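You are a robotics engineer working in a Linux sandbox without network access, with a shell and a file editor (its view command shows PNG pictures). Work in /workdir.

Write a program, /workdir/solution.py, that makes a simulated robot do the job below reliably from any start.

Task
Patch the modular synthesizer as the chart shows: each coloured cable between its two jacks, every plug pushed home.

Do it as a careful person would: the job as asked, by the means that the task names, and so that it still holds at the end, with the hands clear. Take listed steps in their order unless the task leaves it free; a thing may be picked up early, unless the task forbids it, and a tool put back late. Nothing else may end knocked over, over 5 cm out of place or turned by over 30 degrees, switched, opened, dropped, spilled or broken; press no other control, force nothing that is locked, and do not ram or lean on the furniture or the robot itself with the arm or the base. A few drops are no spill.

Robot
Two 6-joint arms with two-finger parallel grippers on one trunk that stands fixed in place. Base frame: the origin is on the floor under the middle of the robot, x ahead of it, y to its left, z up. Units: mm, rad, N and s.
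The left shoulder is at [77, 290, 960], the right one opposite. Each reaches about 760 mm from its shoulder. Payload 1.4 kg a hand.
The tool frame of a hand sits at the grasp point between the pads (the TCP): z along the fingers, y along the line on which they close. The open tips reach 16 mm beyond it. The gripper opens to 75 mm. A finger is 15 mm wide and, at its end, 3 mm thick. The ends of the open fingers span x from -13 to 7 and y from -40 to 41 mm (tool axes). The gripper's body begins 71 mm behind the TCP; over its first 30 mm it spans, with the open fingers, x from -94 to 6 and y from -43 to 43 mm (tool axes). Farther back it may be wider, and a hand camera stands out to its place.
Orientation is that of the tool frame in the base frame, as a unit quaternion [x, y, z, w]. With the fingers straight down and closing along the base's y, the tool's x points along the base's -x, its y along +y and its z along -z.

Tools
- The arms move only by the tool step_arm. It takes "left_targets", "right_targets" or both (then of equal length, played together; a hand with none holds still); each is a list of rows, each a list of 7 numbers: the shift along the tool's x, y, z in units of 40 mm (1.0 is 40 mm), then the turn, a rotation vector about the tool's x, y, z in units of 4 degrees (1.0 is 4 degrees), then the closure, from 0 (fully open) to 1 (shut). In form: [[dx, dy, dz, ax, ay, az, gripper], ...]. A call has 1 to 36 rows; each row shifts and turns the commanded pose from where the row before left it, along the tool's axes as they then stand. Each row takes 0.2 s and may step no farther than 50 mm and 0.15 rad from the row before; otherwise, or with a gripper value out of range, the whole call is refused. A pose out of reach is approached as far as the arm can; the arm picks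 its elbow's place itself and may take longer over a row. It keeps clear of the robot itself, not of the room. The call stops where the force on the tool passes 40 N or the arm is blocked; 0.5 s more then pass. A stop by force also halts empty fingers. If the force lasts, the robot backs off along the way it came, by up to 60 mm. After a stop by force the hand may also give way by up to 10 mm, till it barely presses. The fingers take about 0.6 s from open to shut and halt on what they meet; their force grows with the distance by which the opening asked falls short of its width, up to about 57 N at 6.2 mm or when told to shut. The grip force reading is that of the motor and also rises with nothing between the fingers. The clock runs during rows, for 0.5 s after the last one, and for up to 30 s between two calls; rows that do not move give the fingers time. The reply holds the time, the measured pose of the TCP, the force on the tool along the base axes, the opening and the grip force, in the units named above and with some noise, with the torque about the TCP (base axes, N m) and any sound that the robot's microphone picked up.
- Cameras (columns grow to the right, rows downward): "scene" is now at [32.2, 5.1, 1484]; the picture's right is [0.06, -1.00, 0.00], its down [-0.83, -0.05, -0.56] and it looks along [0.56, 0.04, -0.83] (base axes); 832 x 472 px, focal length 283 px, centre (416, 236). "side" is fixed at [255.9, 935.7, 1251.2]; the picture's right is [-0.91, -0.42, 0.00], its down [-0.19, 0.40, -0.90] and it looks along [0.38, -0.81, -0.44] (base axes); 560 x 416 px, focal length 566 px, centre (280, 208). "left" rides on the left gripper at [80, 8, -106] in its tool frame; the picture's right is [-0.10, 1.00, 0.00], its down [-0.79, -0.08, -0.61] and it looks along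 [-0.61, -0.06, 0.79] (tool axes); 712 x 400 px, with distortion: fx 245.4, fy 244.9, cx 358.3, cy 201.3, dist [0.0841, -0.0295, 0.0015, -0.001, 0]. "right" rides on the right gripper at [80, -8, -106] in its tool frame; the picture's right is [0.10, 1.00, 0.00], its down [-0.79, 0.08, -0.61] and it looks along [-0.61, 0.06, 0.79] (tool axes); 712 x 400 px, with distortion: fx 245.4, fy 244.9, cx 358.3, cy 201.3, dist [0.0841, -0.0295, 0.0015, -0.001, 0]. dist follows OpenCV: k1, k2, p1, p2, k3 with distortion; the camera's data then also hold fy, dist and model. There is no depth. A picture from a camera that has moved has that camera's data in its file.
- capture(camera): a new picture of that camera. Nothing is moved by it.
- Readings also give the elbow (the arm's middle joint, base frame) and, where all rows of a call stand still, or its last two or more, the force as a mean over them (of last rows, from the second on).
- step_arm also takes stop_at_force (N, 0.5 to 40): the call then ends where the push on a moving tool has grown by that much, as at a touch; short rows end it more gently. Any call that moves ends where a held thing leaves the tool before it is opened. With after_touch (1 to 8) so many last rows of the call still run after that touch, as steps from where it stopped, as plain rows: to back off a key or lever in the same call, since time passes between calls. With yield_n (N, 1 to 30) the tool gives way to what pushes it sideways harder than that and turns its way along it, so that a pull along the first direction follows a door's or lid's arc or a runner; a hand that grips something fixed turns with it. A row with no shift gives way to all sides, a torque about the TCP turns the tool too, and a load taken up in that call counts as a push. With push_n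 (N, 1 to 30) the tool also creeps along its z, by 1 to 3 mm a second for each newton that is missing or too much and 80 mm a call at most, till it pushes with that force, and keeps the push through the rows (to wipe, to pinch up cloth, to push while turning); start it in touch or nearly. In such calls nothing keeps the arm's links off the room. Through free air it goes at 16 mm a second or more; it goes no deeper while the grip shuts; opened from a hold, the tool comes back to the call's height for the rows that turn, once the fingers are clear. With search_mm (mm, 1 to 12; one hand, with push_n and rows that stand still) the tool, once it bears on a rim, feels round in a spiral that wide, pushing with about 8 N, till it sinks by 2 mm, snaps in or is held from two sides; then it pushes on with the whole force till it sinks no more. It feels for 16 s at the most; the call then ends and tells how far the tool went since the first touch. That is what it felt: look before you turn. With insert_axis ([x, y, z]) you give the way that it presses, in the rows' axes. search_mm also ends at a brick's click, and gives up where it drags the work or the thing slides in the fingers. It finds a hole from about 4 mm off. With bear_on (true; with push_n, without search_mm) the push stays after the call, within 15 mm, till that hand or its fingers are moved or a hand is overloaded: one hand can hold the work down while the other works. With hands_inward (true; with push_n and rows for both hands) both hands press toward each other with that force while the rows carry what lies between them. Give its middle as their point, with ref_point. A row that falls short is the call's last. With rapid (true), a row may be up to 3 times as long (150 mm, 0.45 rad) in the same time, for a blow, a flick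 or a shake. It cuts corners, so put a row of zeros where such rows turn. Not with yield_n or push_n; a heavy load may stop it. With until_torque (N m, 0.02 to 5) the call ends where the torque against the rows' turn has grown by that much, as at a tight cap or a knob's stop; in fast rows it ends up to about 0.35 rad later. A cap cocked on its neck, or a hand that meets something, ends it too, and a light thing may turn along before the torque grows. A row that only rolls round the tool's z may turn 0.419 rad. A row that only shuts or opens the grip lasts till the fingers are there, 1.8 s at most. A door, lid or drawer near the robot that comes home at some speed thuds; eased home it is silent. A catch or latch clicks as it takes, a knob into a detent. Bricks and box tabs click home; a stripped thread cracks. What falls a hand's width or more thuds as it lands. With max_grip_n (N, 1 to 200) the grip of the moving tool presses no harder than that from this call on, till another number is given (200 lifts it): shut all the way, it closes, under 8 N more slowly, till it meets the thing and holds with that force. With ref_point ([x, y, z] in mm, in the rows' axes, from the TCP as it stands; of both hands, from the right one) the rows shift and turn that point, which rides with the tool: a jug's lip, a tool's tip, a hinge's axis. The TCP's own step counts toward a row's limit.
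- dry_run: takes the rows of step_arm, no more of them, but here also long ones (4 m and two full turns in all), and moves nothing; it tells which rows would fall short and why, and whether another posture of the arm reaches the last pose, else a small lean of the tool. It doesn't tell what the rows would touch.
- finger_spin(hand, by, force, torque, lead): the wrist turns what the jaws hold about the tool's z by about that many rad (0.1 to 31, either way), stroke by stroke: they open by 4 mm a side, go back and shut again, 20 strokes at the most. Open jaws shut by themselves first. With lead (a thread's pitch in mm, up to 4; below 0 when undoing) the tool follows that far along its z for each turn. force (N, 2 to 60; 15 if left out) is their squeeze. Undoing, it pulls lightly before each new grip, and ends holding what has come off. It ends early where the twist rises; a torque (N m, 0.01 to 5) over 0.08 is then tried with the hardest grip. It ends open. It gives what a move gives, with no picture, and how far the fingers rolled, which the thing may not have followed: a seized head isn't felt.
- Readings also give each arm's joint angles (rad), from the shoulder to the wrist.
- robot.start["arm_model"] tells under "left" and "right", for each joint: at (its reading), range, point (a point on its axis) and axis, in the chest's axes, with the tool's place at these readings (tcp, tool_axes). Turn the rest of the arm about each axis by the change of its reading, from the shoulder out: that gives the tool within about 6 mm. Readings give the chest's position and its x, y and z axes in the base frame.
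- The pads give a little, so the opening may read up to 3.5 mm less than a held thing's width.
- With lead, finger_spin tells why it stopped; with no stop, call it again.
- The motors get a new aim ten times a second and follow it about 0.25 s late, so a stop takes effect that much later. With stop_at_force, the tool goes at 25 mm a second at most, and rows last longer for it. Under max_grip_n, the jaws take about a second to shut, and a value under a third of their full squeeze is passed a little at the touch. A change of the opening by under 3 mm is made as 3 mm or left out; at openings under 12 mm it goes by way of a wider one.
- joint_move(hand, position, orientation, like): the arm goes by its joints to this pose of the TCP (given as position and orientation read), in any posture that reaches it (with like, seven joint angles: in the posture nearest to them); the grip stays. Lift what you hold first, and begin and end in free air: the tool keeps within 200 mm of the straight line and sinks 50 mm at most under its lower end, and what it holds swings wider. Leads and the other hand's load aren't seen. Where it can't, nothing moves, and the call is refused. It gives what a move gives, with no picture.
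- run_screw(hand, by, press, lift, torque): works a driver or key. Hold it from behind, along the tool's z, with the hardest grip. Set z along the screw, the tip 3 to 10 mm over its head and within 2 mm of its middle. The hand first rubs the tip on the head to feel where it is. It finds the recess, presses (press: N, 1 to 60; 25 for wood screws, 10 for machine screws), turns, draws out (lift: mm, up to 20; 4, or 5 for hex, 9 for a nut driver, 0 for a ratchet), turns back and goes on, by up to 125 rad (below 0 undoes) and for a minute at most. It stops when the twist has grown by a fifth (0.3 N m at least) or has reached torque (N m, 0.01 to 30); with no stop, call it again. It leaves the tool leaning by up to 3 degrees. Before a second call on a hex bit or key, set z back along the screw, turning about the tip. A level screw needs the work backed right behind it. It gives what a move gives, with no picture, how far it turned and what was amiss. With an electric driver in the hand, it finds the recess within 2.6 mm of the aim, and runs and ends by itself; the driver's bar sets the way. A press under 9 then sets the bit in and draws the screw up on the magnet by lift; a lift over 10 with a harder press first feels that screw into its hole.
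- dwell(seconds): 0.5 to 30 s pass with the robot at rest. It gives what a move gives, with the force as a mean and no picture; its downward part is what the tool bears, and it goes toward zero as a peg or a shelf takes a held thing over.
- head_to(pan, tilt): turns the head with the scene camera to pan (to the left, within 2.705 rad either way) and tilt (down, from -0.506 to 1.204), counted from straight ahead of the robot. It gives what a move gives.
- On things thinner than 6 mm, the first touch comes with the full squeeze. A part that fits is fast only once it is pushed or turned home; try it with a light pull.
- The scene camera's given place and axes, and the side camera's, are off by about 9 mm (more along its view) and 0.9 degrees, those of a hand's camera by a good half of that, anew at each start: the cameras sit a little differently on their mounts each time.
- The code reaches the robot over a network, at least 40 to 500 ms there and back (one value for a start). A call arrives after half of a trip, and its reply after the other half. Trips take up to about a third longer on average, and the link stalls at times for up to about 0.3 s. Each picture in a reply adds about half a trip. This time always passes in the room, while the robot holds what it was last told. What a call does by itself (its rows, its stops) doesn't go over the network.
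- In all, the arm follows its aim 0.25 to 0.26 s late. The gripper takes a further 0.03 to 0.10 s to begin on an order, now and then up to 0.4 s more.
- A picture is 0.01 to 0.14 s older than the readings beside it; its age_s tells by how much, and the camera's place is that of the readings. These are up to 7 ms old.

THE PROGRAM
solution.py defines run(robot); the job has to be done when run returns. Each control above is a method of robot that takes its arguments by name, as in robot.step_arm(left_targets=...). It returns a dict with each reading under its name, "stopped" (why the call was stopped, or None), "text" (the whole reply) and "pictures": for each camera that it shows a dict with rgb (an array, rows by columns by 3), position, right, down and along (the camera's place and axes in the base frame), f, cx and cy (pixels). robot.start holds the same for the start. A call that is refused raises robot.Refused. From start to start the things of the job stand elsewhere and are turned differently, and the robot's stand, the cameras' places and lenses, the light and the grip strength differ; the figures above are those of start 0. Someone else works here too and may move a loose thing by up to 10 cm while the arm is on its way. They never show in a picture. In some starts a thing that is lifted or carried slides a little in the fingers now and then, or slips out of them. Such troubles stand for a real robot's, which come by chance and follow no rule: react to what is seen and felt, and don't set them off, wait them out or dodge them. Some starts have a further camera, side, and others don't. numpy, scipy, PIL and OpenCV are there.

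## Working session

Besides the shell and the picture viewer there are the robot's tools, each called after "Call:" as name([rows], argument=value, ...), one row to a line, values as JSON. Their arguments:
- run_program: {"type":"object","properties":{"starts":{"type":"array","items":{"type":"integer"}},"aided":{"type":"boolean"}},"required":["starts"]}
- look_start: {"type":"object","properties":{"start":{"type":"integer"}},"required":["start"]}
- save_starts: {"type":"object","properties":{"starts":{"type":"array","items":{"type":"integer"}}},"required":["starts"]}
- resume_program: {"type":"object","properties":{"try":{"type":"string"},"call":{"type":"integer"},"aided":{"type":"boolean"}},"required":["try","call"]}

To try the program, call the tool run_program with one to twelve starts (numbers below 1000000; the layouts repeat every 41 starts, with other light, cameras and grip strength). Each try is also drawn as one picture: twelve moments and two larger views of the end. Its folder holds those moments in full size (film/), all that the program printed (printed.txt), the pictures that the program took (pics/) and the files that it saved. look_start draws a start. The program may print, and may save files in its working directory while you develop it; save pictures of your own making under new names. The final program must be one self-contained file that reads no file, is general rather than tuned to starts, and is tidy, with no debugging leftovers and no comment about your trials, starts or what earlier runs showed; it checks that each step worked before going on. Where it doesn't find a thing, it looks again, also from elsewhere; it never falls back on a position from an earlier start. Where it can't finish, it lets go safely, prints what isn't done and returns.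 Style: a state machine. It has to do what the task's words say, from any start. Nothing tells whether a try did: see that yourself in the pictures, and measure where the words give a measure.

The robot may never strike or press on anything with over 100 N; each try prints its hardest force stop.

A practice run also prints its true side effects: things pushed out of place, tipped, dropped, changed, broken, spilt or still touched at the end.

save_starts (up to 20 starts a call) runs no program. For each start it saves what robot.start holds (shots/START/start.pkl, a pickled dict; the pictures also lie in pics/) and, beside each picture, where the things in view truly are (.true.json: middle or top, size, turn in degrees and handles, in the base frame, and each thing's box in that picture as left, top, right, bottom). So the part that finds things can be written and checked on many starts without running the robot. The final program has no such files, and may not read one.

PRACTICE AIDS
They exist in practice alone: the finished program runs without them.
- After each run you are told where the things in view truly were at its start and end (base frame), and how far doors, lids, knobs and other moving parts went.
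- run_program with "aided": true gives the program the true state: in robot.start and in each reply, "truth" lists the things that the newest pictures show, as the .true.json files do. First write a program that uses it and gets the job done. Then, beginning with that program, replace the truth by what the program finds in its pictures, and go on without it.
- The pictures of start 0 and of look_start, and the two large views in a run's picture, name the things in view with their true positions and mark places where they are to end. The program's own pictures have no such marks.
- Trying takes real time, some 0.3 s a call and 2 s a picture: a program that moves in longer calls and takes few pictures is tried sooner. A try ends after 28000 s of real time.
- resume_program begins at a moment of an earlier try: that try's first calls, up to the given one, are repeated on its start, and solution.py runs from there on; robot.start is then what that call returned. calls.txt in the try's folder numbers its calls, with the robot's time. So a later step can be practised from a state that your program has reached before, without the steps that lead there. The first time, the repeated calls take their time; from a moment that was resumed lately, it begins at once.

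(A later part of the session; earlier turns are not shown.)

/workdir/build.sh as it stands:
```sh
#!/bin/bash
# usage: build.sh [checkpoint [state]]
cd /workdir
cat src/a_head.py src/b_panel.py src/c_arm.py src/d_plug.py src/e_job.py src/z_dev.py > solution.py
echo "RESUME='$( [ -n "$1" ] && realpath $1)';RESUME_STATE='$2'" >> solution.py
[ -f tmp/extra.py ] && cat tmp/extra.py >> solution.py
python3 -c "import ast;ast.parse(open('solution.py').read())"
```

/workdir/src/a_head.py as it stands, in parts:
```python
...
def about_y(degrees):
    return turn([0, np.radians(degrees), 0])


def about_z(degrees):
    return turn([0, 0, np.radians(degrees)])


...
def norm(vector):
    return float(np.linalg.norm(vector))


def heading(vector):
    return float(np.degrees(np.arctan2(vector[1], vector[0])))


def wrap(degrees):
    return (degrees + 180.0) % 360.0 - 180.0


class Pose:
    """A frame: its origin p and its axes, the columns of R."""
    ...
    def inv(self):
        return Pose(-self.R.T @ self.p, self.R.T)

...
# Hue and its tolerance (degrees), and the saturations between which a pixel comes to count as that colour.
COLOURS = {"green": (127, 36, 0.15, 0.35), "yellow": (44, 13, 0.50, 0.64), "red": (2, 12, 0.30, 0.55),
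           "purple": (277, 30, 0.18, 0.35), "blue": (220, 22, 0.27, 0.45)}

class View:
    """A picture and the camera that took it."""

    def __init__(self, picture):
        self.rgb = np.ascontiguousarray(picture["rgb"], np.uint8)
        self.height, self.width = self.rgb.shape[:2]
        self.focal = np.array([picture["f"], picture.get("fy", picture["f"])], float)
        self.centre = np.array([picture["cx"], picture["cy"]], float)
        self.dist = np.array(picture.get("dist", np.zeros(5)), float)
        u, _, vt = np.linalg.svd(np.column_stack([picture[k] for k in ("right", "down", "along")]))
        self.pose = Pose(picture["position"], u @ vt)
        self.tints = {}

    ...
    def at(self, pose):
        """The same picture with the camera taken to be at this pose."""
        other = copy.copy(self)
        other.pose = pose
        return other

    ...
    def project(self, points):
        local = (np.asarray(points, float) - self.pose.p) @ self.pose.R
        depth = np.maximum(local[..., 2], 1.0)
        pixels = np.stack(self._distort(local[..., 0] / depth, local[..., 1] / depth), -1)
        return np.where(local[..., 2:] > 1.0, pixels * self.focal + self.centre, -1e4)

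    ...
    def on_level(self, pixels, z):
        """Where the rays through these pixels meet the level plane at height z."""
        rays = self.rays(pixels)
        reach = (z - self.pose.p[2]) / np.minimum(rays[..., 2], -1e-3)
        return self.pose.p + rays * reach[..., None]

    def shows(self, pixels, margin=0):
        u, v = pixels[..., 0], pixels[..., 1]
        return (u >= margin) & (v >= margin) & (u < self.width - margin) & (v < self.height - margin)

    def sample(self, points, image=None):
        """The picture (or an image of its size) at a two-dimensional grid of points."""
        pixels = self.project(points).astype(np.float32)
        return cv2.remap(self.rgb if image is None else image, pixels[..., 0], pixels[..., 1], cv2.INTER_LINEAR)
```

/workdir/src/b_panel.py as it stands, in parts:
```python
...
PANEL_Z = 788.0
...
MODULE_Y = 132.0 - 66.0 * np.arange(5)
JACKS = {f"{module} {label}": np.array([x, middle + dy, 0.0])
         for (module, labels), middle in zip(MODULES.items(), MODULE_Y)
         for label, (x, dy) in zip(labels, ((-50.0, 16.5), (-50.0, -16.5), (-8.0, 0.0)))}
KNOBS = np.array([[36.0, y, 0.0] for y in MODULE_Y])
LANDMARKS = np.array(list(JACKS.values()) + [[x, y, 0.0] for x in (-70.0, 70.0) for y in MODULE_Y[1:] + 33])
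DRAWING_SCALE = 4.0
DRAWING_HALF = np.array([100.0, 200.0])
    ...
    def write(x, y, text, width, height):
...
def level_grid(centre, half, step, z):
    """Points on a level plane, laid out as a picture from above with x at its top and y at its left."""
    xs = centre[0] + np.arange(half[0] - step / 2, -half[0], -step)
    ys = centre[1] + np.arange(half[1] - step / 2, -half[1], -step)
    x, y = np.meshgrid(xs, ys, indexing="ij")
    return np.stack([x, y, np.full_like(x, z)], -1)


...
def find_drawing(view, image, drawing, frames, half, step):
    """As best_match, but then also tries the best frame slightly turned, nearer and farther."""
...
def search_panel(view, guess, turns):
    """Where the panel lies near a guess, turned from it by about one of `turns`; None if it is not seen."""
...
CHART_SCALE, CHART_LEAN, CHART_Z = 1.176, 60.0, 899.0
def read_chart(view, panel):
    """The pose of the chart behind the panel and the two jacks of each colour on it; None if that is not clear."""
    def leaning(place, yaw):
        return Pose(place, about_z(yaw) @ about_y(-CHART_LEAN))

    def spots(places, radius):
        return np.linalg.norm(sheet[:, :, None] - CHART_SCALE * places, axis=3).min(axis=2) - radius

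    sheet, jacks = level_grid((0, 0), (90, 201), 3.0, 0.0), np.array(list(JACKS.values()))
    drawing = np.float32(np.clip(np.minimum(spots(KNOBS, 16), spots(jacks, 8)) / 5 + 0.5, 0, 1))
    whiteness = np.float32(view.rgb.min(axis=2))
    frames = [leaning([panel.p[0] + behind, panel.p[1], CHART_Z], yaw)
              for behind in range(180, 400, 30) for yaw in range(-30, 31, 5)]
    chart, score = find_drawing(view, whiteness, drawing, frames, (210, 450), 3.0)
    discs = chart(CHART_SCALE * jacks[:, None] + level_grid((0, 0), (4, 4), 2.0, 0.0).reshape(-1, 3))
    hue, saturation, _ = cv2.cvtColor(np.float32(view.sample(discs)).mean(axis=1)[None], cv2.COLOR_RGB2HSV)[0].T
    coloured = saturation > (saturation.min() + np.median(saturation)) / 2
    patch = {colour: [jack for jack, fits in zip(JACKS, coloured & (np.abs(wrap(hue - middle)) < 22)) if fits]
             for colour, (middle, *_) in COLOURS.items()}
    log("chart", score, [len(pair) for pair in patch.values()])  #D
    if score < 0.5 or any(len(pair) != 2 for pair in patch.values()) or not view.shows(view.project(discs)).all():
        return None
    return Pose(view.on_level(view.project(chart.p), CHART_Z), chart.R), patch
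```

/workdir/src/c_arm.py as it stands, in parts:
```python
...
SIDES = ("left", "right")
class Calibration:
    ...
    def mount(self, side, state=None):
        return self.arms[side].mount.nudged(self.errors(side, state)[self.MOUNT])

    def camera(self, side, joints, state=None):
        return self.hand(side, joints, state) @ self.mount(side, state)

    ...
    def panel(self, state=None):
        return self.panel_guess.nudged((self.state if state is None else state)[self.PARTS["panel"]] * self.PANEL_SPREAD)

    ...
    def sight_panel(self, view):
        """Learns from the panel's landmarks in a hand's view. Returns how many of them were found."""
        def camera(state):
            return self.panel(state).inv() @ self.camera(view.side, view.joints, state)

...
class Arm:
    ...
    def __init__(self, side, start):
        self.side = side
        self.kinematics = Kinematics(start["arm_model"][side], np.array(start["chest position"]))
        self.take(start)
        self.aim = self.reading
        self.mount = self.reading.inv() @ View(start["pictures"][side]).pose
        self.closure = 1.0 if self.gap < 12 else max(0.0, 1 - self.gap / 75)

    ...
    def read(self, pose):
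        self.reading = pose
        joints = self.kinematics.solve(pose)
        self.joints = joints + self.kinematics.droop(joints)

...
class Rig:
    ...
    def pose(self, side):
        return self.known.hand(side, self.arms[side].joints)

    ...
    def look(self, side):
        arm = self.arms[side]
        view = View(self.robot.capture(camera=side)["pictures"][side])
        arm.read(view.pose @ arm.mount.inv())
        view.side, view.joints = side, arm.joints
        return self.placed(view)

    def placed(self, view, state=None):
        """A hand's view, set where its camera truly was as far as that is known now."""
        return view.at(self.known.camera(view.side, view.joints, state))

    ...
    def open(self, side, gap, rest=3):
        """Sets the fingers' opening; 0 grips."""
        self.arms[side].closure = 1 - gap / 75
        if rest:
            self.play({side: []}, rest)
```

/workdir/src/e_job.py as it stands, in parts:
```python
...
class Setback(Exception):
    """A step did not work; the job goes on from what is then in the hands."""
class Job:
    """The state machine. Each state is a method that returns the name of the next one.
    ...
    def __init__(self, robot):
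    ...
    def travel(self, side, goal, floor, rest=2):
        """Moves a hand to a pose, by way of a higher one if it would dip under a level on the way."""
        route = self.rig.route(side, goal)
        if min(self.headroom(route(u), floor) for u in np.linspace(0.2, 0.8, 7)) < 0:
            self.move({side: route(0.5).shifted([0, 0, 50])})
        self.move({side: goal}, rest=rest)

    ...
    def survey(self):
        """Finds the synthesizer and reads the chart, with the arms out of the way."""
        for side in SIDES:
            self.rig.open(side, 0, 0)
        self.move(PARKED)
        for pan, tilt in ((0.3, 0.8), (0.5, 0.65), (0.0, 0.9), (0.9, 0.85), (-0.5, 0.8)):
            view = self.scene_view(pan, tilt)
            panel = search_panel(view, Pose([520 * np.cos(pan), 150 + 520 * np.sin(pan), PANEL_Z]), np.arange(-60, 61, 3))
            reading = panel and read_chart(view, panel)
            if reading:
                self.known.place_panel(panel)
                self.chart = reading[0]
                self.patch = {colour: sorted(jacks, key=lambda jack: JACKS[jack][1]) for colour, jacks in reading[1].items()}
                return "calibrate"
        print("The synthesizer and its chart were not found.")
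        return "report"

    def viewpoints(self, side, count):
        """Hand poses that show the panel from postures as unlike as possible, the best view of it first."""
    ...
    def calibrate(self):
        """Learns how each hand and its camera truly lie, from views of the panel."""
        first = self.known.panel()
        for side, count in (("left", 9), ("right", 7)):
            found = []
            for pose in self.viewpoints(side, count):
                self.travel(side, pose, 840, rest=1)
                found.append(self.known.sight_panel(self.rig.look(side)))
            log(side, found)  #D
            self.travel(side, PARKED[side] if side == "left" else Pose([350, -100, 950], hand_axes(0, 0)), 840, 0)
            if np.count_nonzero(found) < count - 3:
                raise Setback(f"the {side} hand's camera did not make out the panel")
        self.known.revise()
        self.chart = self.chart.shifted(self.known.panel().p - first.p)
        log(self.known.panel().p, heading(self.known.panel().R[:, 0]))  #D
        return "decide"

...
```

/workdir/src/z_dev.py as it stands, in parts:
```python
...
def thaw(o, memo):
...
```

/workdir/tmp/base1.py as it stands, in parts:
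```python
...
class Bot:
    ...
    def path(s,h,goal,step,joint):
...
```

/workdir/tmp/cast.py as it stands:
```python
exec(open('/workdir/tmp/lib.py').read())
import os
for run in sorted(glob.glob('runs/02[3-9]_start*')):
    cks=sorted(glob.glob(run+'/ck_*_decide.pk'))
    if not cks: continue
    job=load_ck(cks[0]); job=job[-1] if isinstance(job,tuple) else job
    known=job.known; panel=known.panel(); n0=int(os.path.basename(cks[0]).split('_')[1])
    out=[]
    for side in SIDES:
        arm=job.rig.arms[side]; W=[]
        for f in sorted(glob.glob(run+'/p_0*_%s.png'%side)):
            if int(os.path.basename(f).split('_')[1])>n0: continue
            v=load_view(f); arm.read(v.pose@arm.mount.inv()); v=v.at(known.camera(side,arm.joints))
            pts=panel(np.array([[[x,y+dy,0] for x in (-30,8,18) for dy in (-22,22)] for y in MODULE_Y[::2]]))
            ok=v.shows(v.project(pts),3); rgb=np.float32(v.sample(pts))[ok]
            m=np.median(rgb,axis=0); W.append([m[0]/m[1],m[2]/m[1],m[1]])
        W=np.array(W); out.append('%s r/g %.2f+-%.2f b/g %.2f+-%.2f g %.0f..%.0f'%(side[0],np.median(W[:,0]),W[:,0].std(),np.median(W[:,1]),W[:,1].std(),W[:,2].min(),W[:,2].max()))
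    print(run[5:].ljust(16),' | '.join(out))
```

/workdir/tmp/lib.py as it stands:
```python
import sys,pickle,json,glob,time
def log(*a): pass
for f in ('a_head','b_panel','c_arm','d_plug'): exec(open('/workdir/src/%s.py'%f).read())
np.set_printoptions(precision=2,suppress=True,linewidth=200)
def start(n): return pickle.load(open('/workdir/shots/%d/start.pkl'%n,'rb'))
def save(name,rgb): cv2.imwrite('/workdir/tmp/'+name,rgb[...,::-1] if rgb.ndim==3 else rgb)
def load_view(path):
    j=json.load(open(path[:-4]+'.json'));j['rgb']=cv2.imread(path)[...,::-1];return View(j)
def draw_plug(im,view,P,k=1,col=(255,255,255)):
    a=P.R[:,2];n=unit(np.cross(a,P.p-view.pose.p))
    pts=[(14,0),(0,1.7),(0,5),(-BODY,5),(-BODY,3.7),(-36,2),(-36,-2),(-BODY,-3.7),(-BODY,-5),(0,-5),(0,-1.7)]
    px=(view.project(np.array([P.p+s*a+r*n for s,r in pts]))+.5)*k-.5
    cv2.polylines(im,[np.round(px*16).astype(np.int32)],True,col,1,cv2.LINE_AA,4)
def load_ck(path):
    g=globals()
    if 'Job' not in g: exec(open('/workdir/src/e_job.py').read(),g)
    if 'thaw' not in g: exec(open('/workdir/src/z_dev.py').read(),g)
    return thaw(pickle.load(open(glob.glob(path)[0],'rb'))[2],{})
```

```bash
cd /workdir && sed -i 's/\brun\b/rd/g' tmp/cast.py && python3 tmp/cast.py
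```

```text
023_start11      l r/g 1.05+-0.00 b/g 0.95+-0.00 g 134..178 | r r/g 1.05+-0.01 b/g 0.94+-0.01 g 120..180
023_start3       l r/g 0.97+-0.00 b/g 1.03+-0.00 g 184..232 | r r/g 1.00+-0.00 b/g 1.03+-0.00 g 186..214
024_start14      l r/g 1.03+-0.00 b/g 1.00+-0.00 g 160..195 | r r/g 1.01+-0.01 b/g 1.01+-0.00 g 180..220
024_start32      l r/g 1.01+-0.00 b/g 0.97+-0.00 g 150..189 | r r/g 1.02+-0.00 b/g 0.96+-0.00 g 148..164
024_start37      l r/g 1.01+-0.00 b/g 0.93+-0.00 g 168..194 | r r/g 1.02+-0.00 b/g 0.95+-0.00 g 166..181
024_start5       l r/g 1.02+-0.00 b/g 0.93+-0.00 g 156..184 | r r/g 1.00+-0.00 b/g 0.93+-0.02 g 240..255
025_start1       l r/g 1.01+-0.00 b/g 0.96+-0.00 g 152..180 | r r/g 1.04+-0.00 b/g 0.95+-0.00 g 154..176
025_start17      l r/g 1.01+-0.00 b/g 0.95+-0.00 g 129..198 | r r/g 1.02+-0.01 b/g 0.95+-0.00 g 158..176
025_start2       l r/g 1.00+-0.01 b/g 0.96+-0.01 g 182..233 | r r/g 1.03+-0.00 b/g 0.90+-0.00 g 205..222
025_start23      l r/g 1.03+-0.00 b/g 0.96+-0.00 g 128..174 | r r/g 1.04+-0.00 b/g 0.98+-0.00 g 180..192
025_start32      l r/g 1.01+-0.00 b/g 0.96+-0.00 g 150..190 | r r/g 1.02+-0.01 b/g 0.96+-0.00 g 150..164
025_start34      l r/g 1.03+-0.00 b/g 0.98+-0.00 g 149..168 | r r/g 1.04+-0.00 b/g 0.97+-0.00 g 149..164
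025_start37      l r/g 1.01+-0.01 b/g 0.93+-0.00 g 166..195 | r r/g 1.02+-0.00 b/g 0.95+-0.00 g 166..180
025_start7       l r/g 1.04+-0.00 b/g 0.93+-0.00 g 179..216 | r r/g 1.02+-0.00 b/g 0.95+-0.00 g 160..173
026_start10260   l r/g 1.06+-0.01 b/g 0.91+-0.01 g 126..174 | r r/g 1.03+-0.00 b/g 0.93+-0.00 g 166..182
026_start1359    l r/g 1.07+-0.01 b/g 0.93+-0.00 g 108..212 | r r/g 1.05+-0.01 b/g 0.93+-0.00 g 170..213
026_start136     l r/g 1.03+-0.01 b/g 0.95+-0.01 g 131..204 | r r/g 1.03+-0.00 b/g 0.96+-0.00 g 187..226
026_start1935    l r/g 0.98+-0.00 b/g 0.97+-0.00 g 147..198 | r r/g 0.99+-0.00 b/g 0.95+-0.00 g 157..173
026_start303     l r/g 1.04+-0.00 b/g 0.95+-0.00 g 153..199 | r r/g 1.00+-0.00 b/g 0.98+-0.00 g 178..202
026_start40971   l r/g 1.02+-0.00 b/g 0.99+-0.00 g 162..232 | r r/g 0.99+-0.00 b/g 1.02+-0.00 g 174..210
026_start410     l r/g 1.02+-0.01 b/g 1.00+-0.00 g 160..179 | r r/g 1.06+-0.00 b/g 0.96+-0.00 g 150..174
026_start4150    l r/g 1.01+-0.00 b/g 0.97+-0.00 g 208..250 | r r/g 1.00+-0.00 b/g 0.97+-0.00 g 227..239
026_start492019  l r/g 0.96+-0.01 b/g 0.97+-0.00 g 147..193 | r r/g 1.00+-0.00 b/g 0.97+-0.01 g 212..255
026_start82018   l r/g 1.05+-0.00 b/g 0.94+-0.00 g 138..172 | r r/g 1.03+-0.00 b/g 0.93+-0.00 g 151..186
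026_start865     l r/g 1.02+-0.00 b/g 0.97+-0.01 g 160..192 | r r/g 1.02+-0.00 b/g 0.96+-0.00 g 164..200
```

```bash
cd /workdir && cat > tmp/cast2.py <<'EOF'
exec(open('/workdir/tmp/lib.py').read())
import os
def hs(rgb):
    rgb=np.float32(rgb).reshape(1,-1,3); h=cv2.cvtColor(rgb,cv2.COLOR_RGB2HSV)[0,:,0]; s=(np.ptp(rgb,axis=2)/(rgb.max(axis=2)+10))[0]; return h,s
rows=[]
for rd in sorted(glob.glob('runs/02[3-9]_start*')):
    cks=sorted(glob.glob(rd+'/ck_*_decide.pk'))
    if not cks: continue
    job=load_ck(cks[0]); known=job.known; panel=known.panel(); n0=int(os.path.basename(cks[0]).split('_')[1]); white={}
    for side in SIDES:
        arm=job.rig.arms[side]; W=[]
        for f in sorted(glob.glob(rd+'/p_0*_%s.png'%side)):
            if int(os.path.basename(f).split('_')[1])>n0: continue
            v=load_view(f); arm.read(v.pose@arm.mount.inv()); v=v.at(known.camera(side,arm.joints))
            pts=panel(np.array([[[x,y+dy,0] for x in (-30,8,18) for dy in (-22,22)] for y in MODULE_Y[::2]]))
            ok=v.shows(v.project(pts),3); m=np.median(np.float32(v.sample(pts))[ok],axis=0); W.append(m/m[1])
        white[side]=np.median(W,axis=0)
    marks=[(int(l[1:].split()[0]),l.split()[-1]) for l in open(rd+'/log.txt') if '=====' in l]
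    for g in sorted(glob.glob(rd+'/v_*.pk')):
        d=thaw(pickle.load(open(g,'rb')),{})
        if d['tag'] not in ('lying','take','aim'): continue
        col=[c for n,c in marks if n<d['n']][-1]
        P=d.get('plugs') or ([d['plug']] if 'plug' in d else [])
        v=load_view(rd+'/p_%03d_%s.png'%(d['n'],d['side'])).at(Pose(*d['pose']))
        for p in P:
            al=(-3,-2) if d['tag']=='aim' else (-20,-16,-12,-8,-4)
            m=np.median(np.float32(v.sample(p([[[0,y,a] for a in al for y in (-2,0,2)]])))[0],axis=0)
            w=np.median(np.float32(v.sample(p([[[-5,y,a] for a in (-20,-10,0,10) for y in (-15,-11,11,15)]])))[0],axis=0)
            rows.append((rd[5:],d['tag'],col,m,w,white[d['side']],d['n']))
pickle.dump(rows,open('tmp/colrows.pk','wb'))
for tag in ('lying','take','aim'):
    for col in COLOURS:
        R=[r for r in rows if r[1]==tag and r[2]==col]
        o=''
        for wb in (0,1):
            h,s=hs([r[3]/r[5]**wb for r in R]); h=wrap(h-COLOURS[col][0])+COLOURS[col][0]
            o+=' | hue %s sat %s'%(np.percentile(h,[0,5,50,95,100]).round(0),np.percentile(s,[0,5,50,100]))
        print(tag,col,len(R),o)
R=[r for r in rows if r[1]=='lying']
for wb in (0,1):
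    h,s=hs([r[4]/r[5]**wb for r in R]); print('wood',np.percentile(h,[0,5,50,95,100]),np.percentile(s,[0,5,50,95,100]))
for rd in sorted({r[0] for r in rows}):
    Q=[r for r in R if r[0]==rd and r[2]=='yellow']
    if Q: print(rd, np.median([r[3] for r in Q],0), np.median([r[4] for r in Q],0), [np.median(hs([r[k]/r[5]**wb for r in Q])[1]).round(2) for wb in (0,1) for k in (3,4)])
EOF
python3 tmp/cast2.py
```

```text
lying green 123  | hue [122. 124. 128. 132. 135.] sat [0.44 0.47 0.54 0.6 ] | hue [128. 129. 131. 133. 134.] sat [0.46 0.48 0.55 0.6 ]
lying yellow 125  | hue [43. 44. 46. 49. 56.] sat [0.69 0.73 0.8  0.86] | hue [46. 46. 47. 49. 56.] sat [0.68 0.73 0.79 0.85]
lying red 123  | hue [0. 2. 3. 4. 5.] sat [0.61 0.65 0.72 0.76] | hue [1. 2. 2. 3. 4.] sat [0.62 0.65 0.7  0.75]
lying purple 121  | hue [267. 269. 274. 279. 281.] sat [0.43 0.45 0.49 0.54] | hue [267. 268. 270. 271. 274.] sat [0.45 0.48 0.52 0.56]
lying blue 121  | hue [218. 219. 221. 223. 225.] sat [0.53 0.56 0.62 0.67] | hue [219. 221. 222. 223. 224.] sat [0.57 0.58 0.64 0.69]
take green 100  | hue [124. 126. 131. 134. 137.] sat [0.53 0.55 0.59 0.64] | hue [129. 130. 133. 134. 135.] sat [0.54 0.56 0.59 0.64]
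take yellow 100  | hue [42. 43. 45. 47. 49.] sat [0.75 0.79 0.84 0.88] | hue [43. 45. 46. 47. 47.] sat [0.75 0.8  0.83 0.87]
take red 96  | hue [1. 2. 4. 5. 6.] sat [0.7  0.72 0.75 0.79] | hue [1. 2. 3. 4. 5.] sat [0.7  0.71 0.74 0.77]
take purple 96  | hue [266. 269. 275. 283. 285.] sat [0.47 0.48 0.51 0.57] | hue [269. 269. 271. 276. 277.] sat [0.5  0.51 0.53 0.57]
take blue 96  | hue [218. 219. 221. 222. 224.] sat [0.54 0.6  0.65 0.73] | hue [219. 220. 221. 222. 224.] sat [0.55 0.62 0.67 0.72]
aim green 50  | hue [120. 122. 128. 132. 139.] sat [0.4  0.43 0.5  0.56] | hue [125. 127. 130. 134. 137.] sat [0.41 0.43 0.51 0.57]
aim yellow 49  | hue [42. 43. 44. 46. 48.] sat [0.59 0.65 0.75 0.8 ] | hue [44. 44. 45. 46. 47.] sat [0.61 0.64 0.74 0.79]
aim red 48  | hue [-1.  0.  3.  4.  5.] sat [0.55 0.59 0.68 0.73] | hue [-0.  0.  2.  4.  4.] sat [0.56 0.58 0.67 0.71]
aim purple 48  | hue [263. 268. 275. 283. 285.] sat [0.41 0.42 0.47 0.5 ] | hue [267. 268. 272. 274. 276.] sat [0.43 0.44 0.49 0.53]
aim blue 48  | hue [218. 219. 221. 223. 226.] sat [0.49 0.53 0.59 0.66] | hue [220. 220. 222. 224. 226.] sat [0.51 0.56 0.61 0.67]
wood [28.7  34.17 37.36 40.59 72.  ] [0.11 0.31 0.41 0.45 0.7 ]
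wood [29.71 36.18 37.87 39.76 89.26] [0.08 0.27 0.37 0.4  0.7 ]
023_start11 [192. 146.  26.] [167.5 135.   88.5] [np.float32(0.82), np.float32(0.45), np.float32(0.81), np.float32(0.39)]
023_start3 [227. 188.  60.] [199.  170.5 129. ] [np.float32(0.71), np.float32(0.33), np.float32(0.71), np.float32(0.35)]
024_start14 [236. 191.  43.] [197. 165. 102.] [np.float32(0.78), np.float32(0.45), np.float32(0.78), np.float32(0.44)]
024_start32 [175. 140.  34.] [159.  133.5  90. ] [np.float32(0.76), np.float32(0.41), np.float32(0.75), np.float32(0.37)]
024_start37 [203. 161.  28.] [188.5 156.  103.5] [np.float32(0.82), np.float32(0.43), np.float32(0.81), np.float32(0.39)]
024_start5 [255. 240.  51.] [246.  206.5 133.5] [np.float32(0.77), np.float32(0.43), np.float32(0.75), np.float32(0.39)]
025_start1 [188. 147.  25.] [165. 136.  89.] [np.float32(0.82), np.float32(0.43), np.float32(0.8), np.float32(0.38)]
025_start17 [196. 157.  28.] [165.  135.5  87. ] [np.float32(0.82), np.float32(0.43), np.float32(0.81), np.float32(0.39)]
025_start2 [218. 173.  36.] [194.  160.  102.5] [np.float32(0.8), np.float32(0.45), np.float32(0.78), np.float32(0.38)]
025_start23 [199. 156.  30.] [180.5 146.  100. ] [np.float32(0.81), np.float32(0.41), np.float32(0.8), np.float32(0.38)]
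025_start32 [185. 148.  38.] [162. 135.  91.] [np.float32(0.75), np.float32(0.4), np.float32(0.74), np.float32(0.37)]
025_start34 [201. 158.  43.] [172.5 142.   95. ] [np.float32(0.75), np.float32(0.42), np.float32(0.73), np.float32(0.38)]
025_start37 [209. 165.  28.] [191.5 160.  106. ] [np.float32(0.82), np.float32(0.43), np.float32(0.81), np.float32(0.39)]
025_start7 [189. 151.  28.] [160.5 134.   87.5] [np.float32(0.81), np.float32(0.43), np.float32(0.8), np.float32(0.39)]
026_start10260 [188. 148.  22.] [172.5 143.   91. ] [np.float32(0.84), np.float32(0.45), np.float32(0.83), np.float32(0.4)]
026_start1359 [212. 164.  29.] [192.  156.  100.5] [np.float32(0.82), np.float32(0.45), np.float32(0.8), np.float32(0.38)]
026_start136 [244. 194.  41.] [216.  178.5 123. ] [np.float32(0.8), np.float32(0.41), np.float32(0.79), np.float32(0.37)]
026_start1935 [176. 144.  27.] [152.  130.5  85.5] [np.float32(0.8), np.float32(0.41), np.float32(0.8), np.float32(0.39)]
026_start303 [197. 161.  32.] [180. 153. 102.] [np.float32(0.8), np.float32(0.41), np.float32(0.79), np.float32(0.4)]
026_start40971 [249. 208.  43.] [211.5 179.  126. ] [np.float32(0.8), np.float32(0.38), np.float32(0.8), np.float32(0.4)]
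026_start410 [196. 150.  26.] [173.5 138.5  92. ] [np.float32(0.82), np.float32(0.44), np.float32(0.81), np.float32(0.39)]
026_start4150 [254. 215.  55.] [228.5 193.  136. ] [np.float32(0.75), np.float32(0.38), np.float32(0.75), np.float32(0.36)]
026_start492019 [236. 200.  52.] [214. 183. 128.] [np.float32(0.75), np.float32(0.38), np.float32(0.75), np.float32(0.36)]
026_start82018 [218. 172.  29.] [187. 155. 100.] [np.float32(0.83), np.float32(0.45), np.float32(0.81), np.float32(0.39)]
026_start865 [208. 164.  31.] [166.  136.   88.5] [np.float32(0.82), np.float32(0.43), np.float32(0.81), np.float32(0.39)]
```

```bash
cd /workdir && cat > tmp/ch.py <<'EOF'
exec(open('/workdir/tmp/lib.py').read())
import os
out=[]
fs=[f for rd in sorted(glob.glob('runs/02[2-9]_start*')) for f in sorted(glob.glob(rd+'/p_0*_scene.png')) if int(os.path.basename(f).split('_')[1])<12]
for f in fs:
    v=load_view(f); pan=np.radians(heading(v.pose.R[:,2]))
    panel=search_panel(v,Pose([520,300,PANEL_Z]),np.arange(-60,61,3))
    if not panel: print(f,'no panel'); continue
    def leaning(place, yaw): return Pose(place, about_z(yaw) @ about_y(-CHART_LEAN))
    def spots(places, radius): return np.linalg.norm(sheet[:, :, None] - CHART_SCALE * places, axis=3).min(axis=2) - radius
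    sheet, jacks = level_grid((0, 0), (90, 201), 3.0, 0.0), np.array(list(JACKS.values()))
    drawing = np.float32(np.clip(np.minimum(spots(KNOBS, 16), spots(jacks, 8)) / 5 + 0.5, 0, 1))
    frames = [leaning([panel.p[0] + behind, panel.p[1], CHART_Z], yaw) for behind in range(180, 400, 30) for yaw in range(-30, 31, 5)]
    chart, score = find_drawing(v, np.float32(v.rgb.min(axis=2)), drawing, frames, (210, 450), 3.0)
    out.append((f,chart.p,chart.R,score,panel.p,panel.R))
pickle.dump(out,open('tmp/charts.pk','wb'))
ims=[load_view(f).sample(Pose(p,R)(level_grid((-20,0),(160,220),1.0,0))) for f,p,R,*_ in out[-12:]]
save('a.png',np.vstack([np.hstack(ims[i:i+3]) for i in range(0,12,3)]));print([o[0] for o in out[-12:]],len(out))
EOF
time python3 tmp/ch.py
```

```text
['runs/026_start220/p_005_scene.png', 'runs/026_start220/p_007_scene.png', 'runs/026_start220/p_009_scene.png', 'runs/026_start220/p_011_scene.png', 'runs/026_start303/p_003_scene.png', 'runs/026_start40971/p_003_scene.png', 'runs/026_start410/p_003_scene.png', 'runs/026_start410/p_005_scene.png', 'runs/026_start4150/p_003_scene.png', 'runs/026_start492019/p_003_scene.png', 'runs/026_start82018/p_003_scene.png', 'runs/026_start865/p_003_scene.png'] 47
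real	1m11.893s
user	1m11.608s
sys	0m0.440s
```

View /workdir/tmp/a.png

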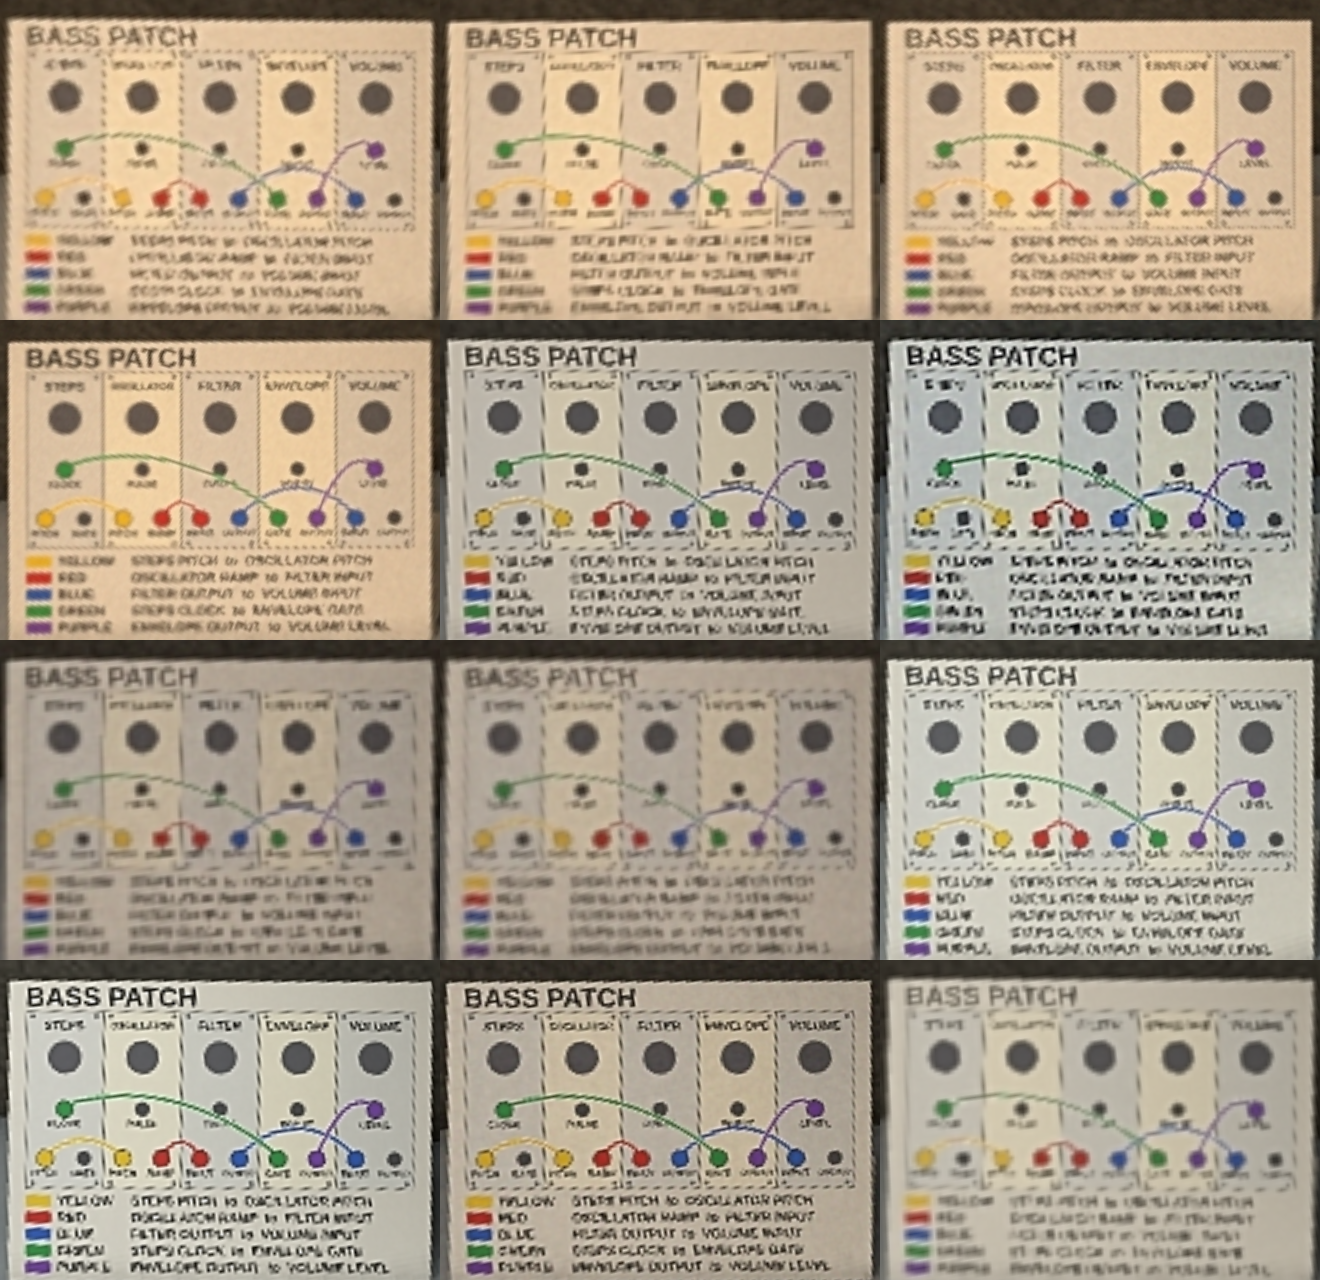

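```bash
cd /workdir && cat > tmp/ch2.py <<'EOF'
exec(open('/workdir/tmp/lib.py').read())
jacks=np.array(list(JACKS.values()))
GREY=np.array([[[x,y+dy,0] for x in (-30,8,18) for dy in (-22,22)] for y in MODULE_Y[::2]])
H=[]
for f,p,R,score,*_ in pickle.load(open('tmp/charts.pk','rb')):
    v=load_view(f);chart=Pose(p,R)
    white=np.median(v.sample(chart(CHART_SCALE*GREY)).reshape(-1,3),axis=0)
    discs = chart(CHART_SCALE * jacks[:, None] + level_grid((0, 0), (4, 4), 2.0, 0.0).reshape(-1, 3))
    hue, sat, _ = cv2.cvtColor(np.float32(v.sample(discs).mean(axis=1)/white)[None], cv2.COLOR_RGB2HSV)[0].T
    s=np.sort(sat);o=np.sort(np.argsort(sat)[5:]);H.append(wrap(hue[o]-150)+150)
    print(f[5:].ljust(36),(white/white[1]).round(2),s[[4,5]],o.tolist()==[0,2,3,4,6,7,9,10,12,14],H[-1].round(0))
print(np.min(H,0),np.max(H,0))
EOF
python3 tmp/ch2.py
```

```text
022_start1/p_002_scene.png           [1.04 1.   0.94] [0.1 0.5] True [ 46. 132.  47.   4.   2. 224. 128. 267. 224. 267.]
022_start11/p_002_scene.png          [1.02 1.   0.95] [0.05 0.54] True [ 47. 134.  47.   3.   1. 223. 132. 267. 224. 267.]
022_start14/p_002_scene.png          [1.01 1.   0.99] [0.06 0.54] True [ 47. 135.  47.   1.   1. 223. 133. 267. 223. 267.]
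022_start17/p_002_scene.png          [1.01 1.   0.96] [0.04 0.53] True [ 47. 135.  47.   3.   1. 223. 132. 266. 223. 266.]
022_start2/p_002_scene.png           [1.02 1.   0.94] [0.05 0.5 ] True [ 51. 133.  51.   2.   1. 223. 131. 269. 223. 269.]
022_start23/p_002_scene.png          [1.03 1.   0.97] [0.06 0.55] True [ 47. 134.  47.   2.   1. 223. 133. 267. 223. 266.]
022_start26/p_002_scene.png          [1.06 1.   0.91] [0.04 0.56] True [ 47. 135.  47.   2.   1. 223. 133. 267. 223. 267.]
022_start29/p_002_scene.png          [1.08 1.   0.91] [0.16 0.46] True [ 47. 132.  47.   4.   3. 225. 123. 269. 224. 268.]
022_start32/p_002_scene.png          [1.03 1.   0.94] [0.04 0.56] True [ 48. 136.  47.   1.   1. 223. 134. 267. 222. 267.]
022_start37/p_002_scene.png          [1.03 1.   0.93] [0.06 0.54] True [ 47. 133.  46.   2.   2. 223. 132. 267. 224. 267.]
022_start5/p_002_scene.png           [1.02 1.   0.91] [0.05 0.53] True [ 48. 134.  48.   3.   2. 223. 132. 267. 223. 266.]
022_start7/p_002_scene.png           [1.02 1.   0.95] [0.06 0.55] True [ 47. 135.  47.   2.   1. 223. 133. 267. 223. 266.]
023_start11/p_003_scene.png          [1.02 1.   0.94] [0.07 0.5 ] True [ 46. 133.  46.   3.   2. 224. 130. 267. 224. 267.]
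023_start3/p_003_scene.png           [1.01 1.   1.01] [0.04 0.45] True [ 47. 134.  46.   2.   1. 224. 130. 268. 223. 266.]
023_start3/p_005_scene.png           [1.   1.   1.01] [0.05 0.44] True [ 46. 133.  47.   1.   0. 223. 130. 269. 224. 266.]
023_start3/p_007_scene.png           [1. 1. 1.] [0.07 0.48] True [ 46. 137.  47.   1.   1. 224. 132. 267. 224. 266.]
024_start14/p_003_scene.png          [1.   1.   0.98] [0.05 0.49] True [ 46. 134.  46.   2.   1. 224. 131. 267. 224. 266.]
024_start32/p_003_scene.png          [1.03 1.   0.94] [0.08 0.52] True [ 47. 133.  48.   2.   2. 223. 132. 267. 222. 267.]
024_start37/p_003_scene.png          [1.03 1.   0.93] [0.1  0.51] True [ 47. 132.  47.   3.   2. 224. 131. 267. 223. 266.]
024_start5/p_003_scene.png           [1.02 1.   0.91] [0.06 0.53] True [ 48. 133.  47.   3.   1. 223. 131. 268. 223. 267.]
025_start1/p_003_scene.png           [1.04 1.   0.94] [0.15 0.47] True [ 46. 131.  46.   4.   2. 225. 128. 268. 224. 267.]
025_start17/p_003_scene.png          [1.01 1.   0.95] [0.07 0.5 ] True [ 46. 133.  46.   3.   1. 225. 129. 267. 223. 267.]
025_start2/p_003_scene.png           [1.03 1.   0.95] [0.05 0.49] True [ 51. 132.  51.   2.   2. 223. 131. 269. 223. 269.]
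025_start23/p_003_scene.png          [1.02 1.   0.97] [0.06 0.51] True [ 46. 133.  46.   2.   0. 224. 132. 267. 224. 267.]
025_start32/p_003_scene.png          [1.03 1.   0.94] [0.08 0.52] True [ 48. 133.  48.   2.   2. 223. 131. 267. 222. 267.]
025_start34/p_003_scene.png          [1.03 1.   0.96] [0.05 0.55] True [ 47. 134.  47.   2.   2. 223. 134. 267. 223. 266.]
025_start37/p_003_scene.png          [1.03 1.   0.93] [0.11 0.51] True [ 46. 132.  47.   3.   2. 224. 132. 267. 223. 266.]
025_start7/p_003_scene.png           [1.01 1.   0.94] [0.05 0.54] True [ 47. 134.  46.   2.   2. 224. 132. 268. 224. 267.]
026_start10260/p_003_scene.png       [1.06 1.   0.88] [0.22 0.44] True [ 47. 128.  46.   6.   3. 225. 124. 269. 224. 266.]
026_start10260/p_005_scene.png       [1.06 1.   0.88] [0.2  0.43] True [ 47. 126.  46.   4.   3. 224. 125. 270. 225. 269.]
026_start10260/p_007_scene.png       [1.06 1.   0.88] [0.19 0.46] True [ 46. 131.  47.   5.   3. 225. 125. 270. 224. 268.]
026_start1359/p_003_scene.png        [1.04 1.   0.89] [0.08 0.55] True [ 48. 133.  48.   2.   2. 223. 132. 268. 223. 267.]
026_start136/p_003_scene.png         [1.03 1.   0.94] [0.08 0.51] True [ 46. 132.  47.   3.   1. 223. 130. 267. 224. 267.]
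026_start1935/p_003_scene.png        [0.93 1.   0.98] [0.09 0.44] True [ 46. 137.  45.   3.   1. 224. 128. 264. 223. 263.]
026_start220/p_003_scene.png         [1.13 1.   0.83] [0.27 0.41] True [ 46. 122.  46.   7.   5. 227. 114. 275. 227. 271.]
026_start220/p_005_scene.png         [1.13 1.   0.84] [0.29 0.38] True [ 47. 121.  46.   8.   5. 226. 115. 275. 226. 271.]
026_start220/p_007_scene.png         [1.14 1.   0.84] [0.25 0.45] True [ 47. 126.  47.   7.   4. 225. 121. 273. 225. 270.]
026_start220/p_009_scene.png         [1.13 1.   0.83] [0.25 0.43] True [ 46. 123.  47.   6.   4. 225. 126. 270. 223. 268.]
026_start220/p_011_scene.png         [1.14 1.   0.84] [0.16 0.52] True [ 48. 131.  48.   4.   2. 224. 127. 269. 224. 268.]
026_start303/p_003_scene.png         [1.03 1.   0.93] [0.11 0.51] True [ 47. 132.  47.   3.   1. 223. 130. 267. 223. 267.]
026_start40971/p_003_scene.png       [0.96 1.   0.96] [0.1  0.54] True [ 46. 138.  45.   1.   1. 224. 136. 267. 223. 267.]
026_start410/p_003_scene.png         [1.07 1.   0.92] [0.2  0.38] True [ 46. 127.  45.   6.   2. 225. 120. 271. 226. 266.]
026_start410/p_005_scene.png         [1.07 1.   0.92] [0.18 0.39] True [ 46. 126.  45.   7.   1. 226. 117. 269. 226. 268.]
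026_start4150/p_003_scene.png        [1.   1.   0.95] [0.04 0.52] True [ 48. 134.  48.   3.   1. 223. 131. 268. 223. 268.]
026_start492019/p_003_scene.png      [1.   1.   0.95] [0.05 0.54] True [ 48. 135.  48.   2.   1. 222. 134. 267. 223. 268.]
026_start82018/p_003_scene.png       [1.05 1.   0.91] [0.08 0.55] True [ 47. 133.  48.   2.   2. 223. 132. 268. 223. 268.]
026_start865/p_003_scene.png         [1.03 1.   0.93] [0.16 0.41] True [ 46. 130.  45.   6.   2. 226. 122. 268. 225. 266.]
[ 45.6  120.52  44.78   1.3    0.26 222.15 113.89 264.46 221.97 263.26] [ 51.01 137.66  51.34   7.51   5.16 227.2  135.77 274.7  227.06 271.08]
```

```bash
cd /workdir && python3 - <<'EOF'
def rep(a,b,n=1):
    global s
    assert s.count(a)==n,(a,s.count(a))
    s=s.replace(a,b)
p='src/a_head.py'; s=open(p).read()
rep('"yellow": (44, 13, 0.50, 0.64)','"yellow": (48, 16, 0.48, 0.62)')
rep('"green": (127, 36,','"green": (131, 36,')
rep('"purple": (277, 30,','"purple": (271, 30,')
rep('"blue": (220, 22,','"blue": (222, 22,')
rep('''    def __init__(self, picture):
        self.rgb = np.ascontiguousarray(picture["rgb"], np.uint8)
''','''    def __init__(self, picture, cast=1.0):
        self.rgb = np.ascontiguousarray(np.round(picture["rgb"] / cast), np.uint8)
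''')
rep('''        return cv2.remap(self.rgb if image is None else image, pixels[..., 0], pixels[..., 1], cv2.INTER_LINEAR)
''','''        return cv2.remap(self.rgb if image is None else image, pixels[..., 0], pixels[..., 1], cv2.INTER_LINEAR)

    def cast(self, grey_points):
        """The colour cast: how much stronger each channel is than the weakest at a grid of points that are grey."""
        rgb = np.median(self.sample(grey_points)[self.shows(self.project(grey_points))], axis=0) + 1.0
        return rgb / rgb.min()
''')
open(p,'w').write(s)
p='src/b_panel.py'; s=open(p).read()
rep('DRAWING_SCALE = 4.0','GREY_SPOTS = np.array([[[x, y + dy, 0.0] for x in (-30, 8, 18) for dy in (-22, 22)] for y in MODULE_Y[::2]])\nDRAWING_SCALE = 4.0')
i=s.index('    hue, saturation, _ = cv2.cvtColor(np.float32(view.sample(discs))')
s=s[:i]+'''    log("chart", score)  #D
    if score < 0.5 or not view.shows(view.project(discs)).all():
        return None
    rgb = view.sample(discs).mean(axis=1) / view.cast(chart(CHART_SCALE * GREY_SPOTS))
    hue, saturation, _ = cv2.cvtColor(np.float32(rgb[None]), cv2.COLOR_RGB2HSV)[0].T
    patch = {}
    for colour, (middle, *_) in COLOURS.items():
        strength = dict(zip(JACKS, saturation * (np.abs(wrap(hue - middle)) < 22)))
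        first, second, third = sorted(JACKS, key=strength.get, reverse=True)[:3]
        if strength[second] < max(0.2, 1.3 * strength[third]):
            return None
        patch[colour] = sorted((first, second), key=lambda jack: JACKS[jack][1])
    return Pose(view.on_level(view.project(chart.p), CHART_Z), chart.R), patch


'''
open(p,'w').write(s)
p='src/c_arm.py'; s=open(p).read()
rep('''        self.closure = 1.0 if''','''        self.cast = np.ones(3)
        self.closure = 1.0 if''')
rep('''view = View(self.robot.capture(camera=side)["pictures"][side])''','''view = View(self.robot.capture(camera=side)["pictures"][side], arm.cast)''')
open(p,'w').write(s)
p='src/e_job.py'; s=open(p).read()
rep('''                self.chart = reading[0]
                self.patch = {colour: sorted(jacks, key=lambda jack: JACKS[jack][1]) for colour, jacks in reading[1].items()}
''','''                self.chart, self.patch = reading
''')
rep('''            found = []
            for pose in self.viewpoints(side, count):
                self.travel(side, pose, 840, rest=1)
                found.append(self.known.sight_panel(self.rig.look(side)))
            log(side, found)  #D
''','''            casts = []
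            for pose in self.viewpoints(side, count):
                self.travel(side, pose, 840, rest=1)
                view = self.rig.look(side)
                if self.known.sight_panel(view):
                    casts.append(self.rig.placed(view).cast(self.known.panel()(GREY_SPOTS)))
            log(side, len(casts), np.median(casts, axis=0))  #D
''')
rep('''            if np.count_nonzero(found) < count - 3:
                raise Setback(f"the {side} hand's camera did not make out the panel")
''','''            if len(casts) < count - 3:
                raise Setback(f"the {side} hand's camera did not make out the panel")
            self.rig.arms[side].cast *= np.median(casts, axis=0) / np.median(casts, axis=0).min()
''')
open(p,'w').write(s)
EOF
tail -5 src/b_panel.py | cat -A | tail -4; head -3 src/c_arm.py
L() { awk -F'[[ ]' -v a=$2 -v b=$3 '$2>=a && $2<=b' runs/$1/log.txt | cut -c1-${W:-150}; }; L 026_start10260 220 236; L 026_start136 308 324; grep -n -A3 -B3 "^229\|^ *229" runs/026_start10260/calls.txt | cut -c1-200
```

```text
        patch[colour] = sorted((first, second), key=lambda jack: JACKS[jack][1])$
    return Pose(view.on_level(view.project(chart.p), CHART_Z), chart.R), patch$
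$
$
# ---------------------------------------------------------------- arms

class Kinematics:
[221 t316 w270]    lying [418.39 -83.03 754.  ] 179.86 1.0 True
[221 t316 w270]    lying [ 418.64 -119.2   754.  ] 179.79 1.0 True
[221 t316 w270]    lying [410.42 159.33 754.  ] 167.89 0.48 True
[221 t316 w270] ===== pick red
[223 t319 w273]    lying [417.88 -82.08 754.  ] 179.74 1.0 True
[223 t319 w273]    lying [ 418.   -118.16  753.99] 179.64 1.0 True
[223 t319 w273]    lying [ 529.99 -116.76  754.  ] -0.51 0.45 True
[229 t327 w276]    # step_arm {} ['stopped in row 1 (right hand): the force on the tool passed its limit at 40 N (the readings are from after the stop
[229 t327 w276] gap 1.9 [-4.46  2.46 -3.95]
[230 t328 w277] ===== decide red
[230 t328 w277] ===== present red
[230 t328 w277] station [482.51 -38.66 853.66] [ 0.22  0.84 -0.5 ]
[231 t333 w280] ===== take red
[234 t335 w284] take 0.99 [-2.12 -2.07  4.59] [ 0.57 -0.06  0.  ]
[309 t449 w390]    lying [ 456.84 -244.29  754.  ] -174.04 1.0 True
[309 t449 w390]    lying [ 452.47 -208.28  754.  ] -174.28 1.0 True
[309 t449 w390] ===== pick purple
[311 t451 w391]    lying [ 453.74 -208.01  754.  ] -173.87 1.0 True
[311 t451 w391]    lying [ 457.98 -244.12  754.01] -173.77 1.0 True
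[317 t459 w394]    # step_arm {} ['stopped in row 1 (right hand): the force on the tool passed its limit at 40 N (the readings are from after the stop
[317 t459 w394] gap 1.8 [-4.96  0.45 -1.92]
[318 t460 w395] ===== decide purple
[318 t460 w395] ===== present purple
[318 t460 w395] station [ 523.02 -162.64  853.14] [ 0.22  0.84 -0.5 ]
[319 t464 w398] ===== take purple
[322 t466 w401] take 0.88 [ 2.34  1.12 -5.74] [ 2.21  0.39 -0.01]
226-226 323.5 s step_arm
227-227 324.3 s step_arm
228-228 326.0 s step_arm
229:229 326.9 s step_arm
230-230 328.4 s step_arm
231-231 332.8 s step_arm
232-232 332.9 s capture
```

```bash
cd /workdir && cat > tmp/extra.py <<'EOF'
_close_on = Job.close_on
def close_on(self, goal):
    global VERBOSE
    VERBOSE = True
    r = _close_on(self, goal)
    VERBOSE = False
    return r
Job.close_on = close_on
Job.present = lambda self: None
EOF
./build.sh runs/026_start10260/ck_221_pick.pk; python3 - <<'EOF'
import pickle,glob
p=glob.glob('/workdir/runs/026_start10260/ck_221_pick.pk')[0]
print(open('/workdir/runs/026_start10260/calls.txt').read().split('\n')[219:223])
EOF
sed -i 's/^        self.cast = np.ones(3)$/        self.cast = np.ones(3)/' src/c_arm.py; echo "Arm.cast = np.ones(3)" >> tmp/extra.py; ./build.sh runs/026_start10260/ck_221_pick.pk
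cat runs/026_start*/log.txt | grep -E "\] gap " | sed 's/.*gap //; s/[][]//g' | python3 -c "
import sys,numpy as np
a=np.array([[float(x) for x in l.split()] for l in sys.stdin]);np.set_printoptions(precision=1,suppress=True)
for m in (a[:,0]<4,a[:,0]>4): print(m.sum(),np.percentile(a[m],[0,10,50,90,100],axis=0).T)"
```

```text
['220 316.5 s step_arm', '221 316.6 s capture', '222 319.2 s step_arm', '223 319.2 s capture']
110 [[ 1.6  1.9  2.   2.   2.1]
 [-7.  -3.6 -1.9 -0.5  1.1]
 [-4.2 -1.2  0.2  1.3  5.3]
 [-4.  -2.6 -1.4 -0.3  0.6]]
15 [[ 8.4  8.4  8.5  8.5  8.5]
 [-4.1 -3.7 -2.4 -1.7 -0.6]
 [-1.1 -0.8 -0.1  1.1  1.3]
 [-3.  -2.3 -0.8  0.7  1.6]]
```

Call:
resume_program(try="026_start10260", call=221)

```text
start 10260: the program ran to its end; ended at 329 s after 10 calls; force stops 0; side effects: modular red a is still touched; picture: runs/027_start10260/film.png
truly, at the start (base frame, mm): yellow synth cable middle [541.0, -24.0, 751.0]; yellow mini plug middle [430.0, -5.0, 754.0], turned -90.0 degrees; yellow mini plug middle [430.0, -41.0, 754.0], turned -90.0 degrees; red synth cable middle [540.0, -94.0, 751.0]; red mini plug middle [430.0, -75.0, 754.0], turned -90.0 degrees; red mini plug middle [429.0, -111.0, 754.0], turned -90.0 degrees; blue synth cable middle [539.0, -234.0, 751.0]; blue mini plug middle [429.0, -215.0, 754.0], turned -90.0 degrees; blue mini plug middle [428.0, -251.0, 754.0], turned -90.0 degrees; green synth cable middle [541.0, 46.0, 751.0]; green mini plug middle [431.0, 65.0, 754.0], turned -90.0 degrees; green mini plug middle [430.0, 29.0, 754.0], turned -90.0 degrees; purple synth cable middle [540.0, -164.0, 751.0]; purple mini plug middle [429.0, -145.0, 754.0], turned -90.0 degrees; purple mini plug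 middle [429.0, -181.0, 754.0], turned -90.0 degrees; modular gain knob middle [523.0, 147.0, 796.0], turned to 218.0 degrees (shut 0.0, open 270.0)
truly, at the end (base frame, mm): yellow synth cable middle [552.0, 400.0, 829.0]; yellow mini plug middle [478.0, 373.0, 799.0], turned -11.0 degrees; yellow mini plug middle [491.0, 438.0, 799.0], turned 53.0 degrees; red synth cable middle [543.0, -95.0, 772.0]; red mini plug middle [441.0, -75.0, 821.0], turned -92.0 degrees; red mini plug middle [429.0, -113.0, 754.0], turned -90.0 degrees; blue synth cable middle [539.0, -234.0, 751.0]; blue mini plug middle [429.0, -215.0, 754.0], turned -90.0 degrees; blue mini plug middle [428.0, -251.0, 754.0], turned -90.0 degrees; green synth cable middle [531.0, 323.0, 818.0]; green mini plug middle [454.0, 244.0, 799.0], turned -33.0 degrees; green mini plug middle [529.0, 414.0, 799.0], turned 37.0 degrees; purple synth cable middle [540.0, -164.0, 751.0]; purple mini plug middle [429.0, -145.0, 754.0], turned -90.0 degrees; purple mini plug middle [429.0, -181.0, 754.0], turned -90.0 degrees; cable board middle [513.0, -94.0, 744.0], turned -90.0 degrees
truly, parts that move: modular gain knob turns from 0 (shut) to 270 (open) degrees: 218 at the start, 218 to 218 on the way, 218 at the end; modular tempo knob turns from 0 (shut) to 270 (open) degrees: 70 at the start, 70 to 70 on the way, 70 at the end; modular cutoff knob turns from 0 (shut) to 270 (open) degrees: 144 at the start, 144 to 144 on the way, 144 at the end; modular tune knob turns from 0 (shut) to 270 (open) degrees: 107 at the start, 107 to 107 on the way, 107 at the end; modular decay knob turns from 0 (shut) to 270 (open) degrees: 181 at the start, 181 to 181 on the way, 181 at the end
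```

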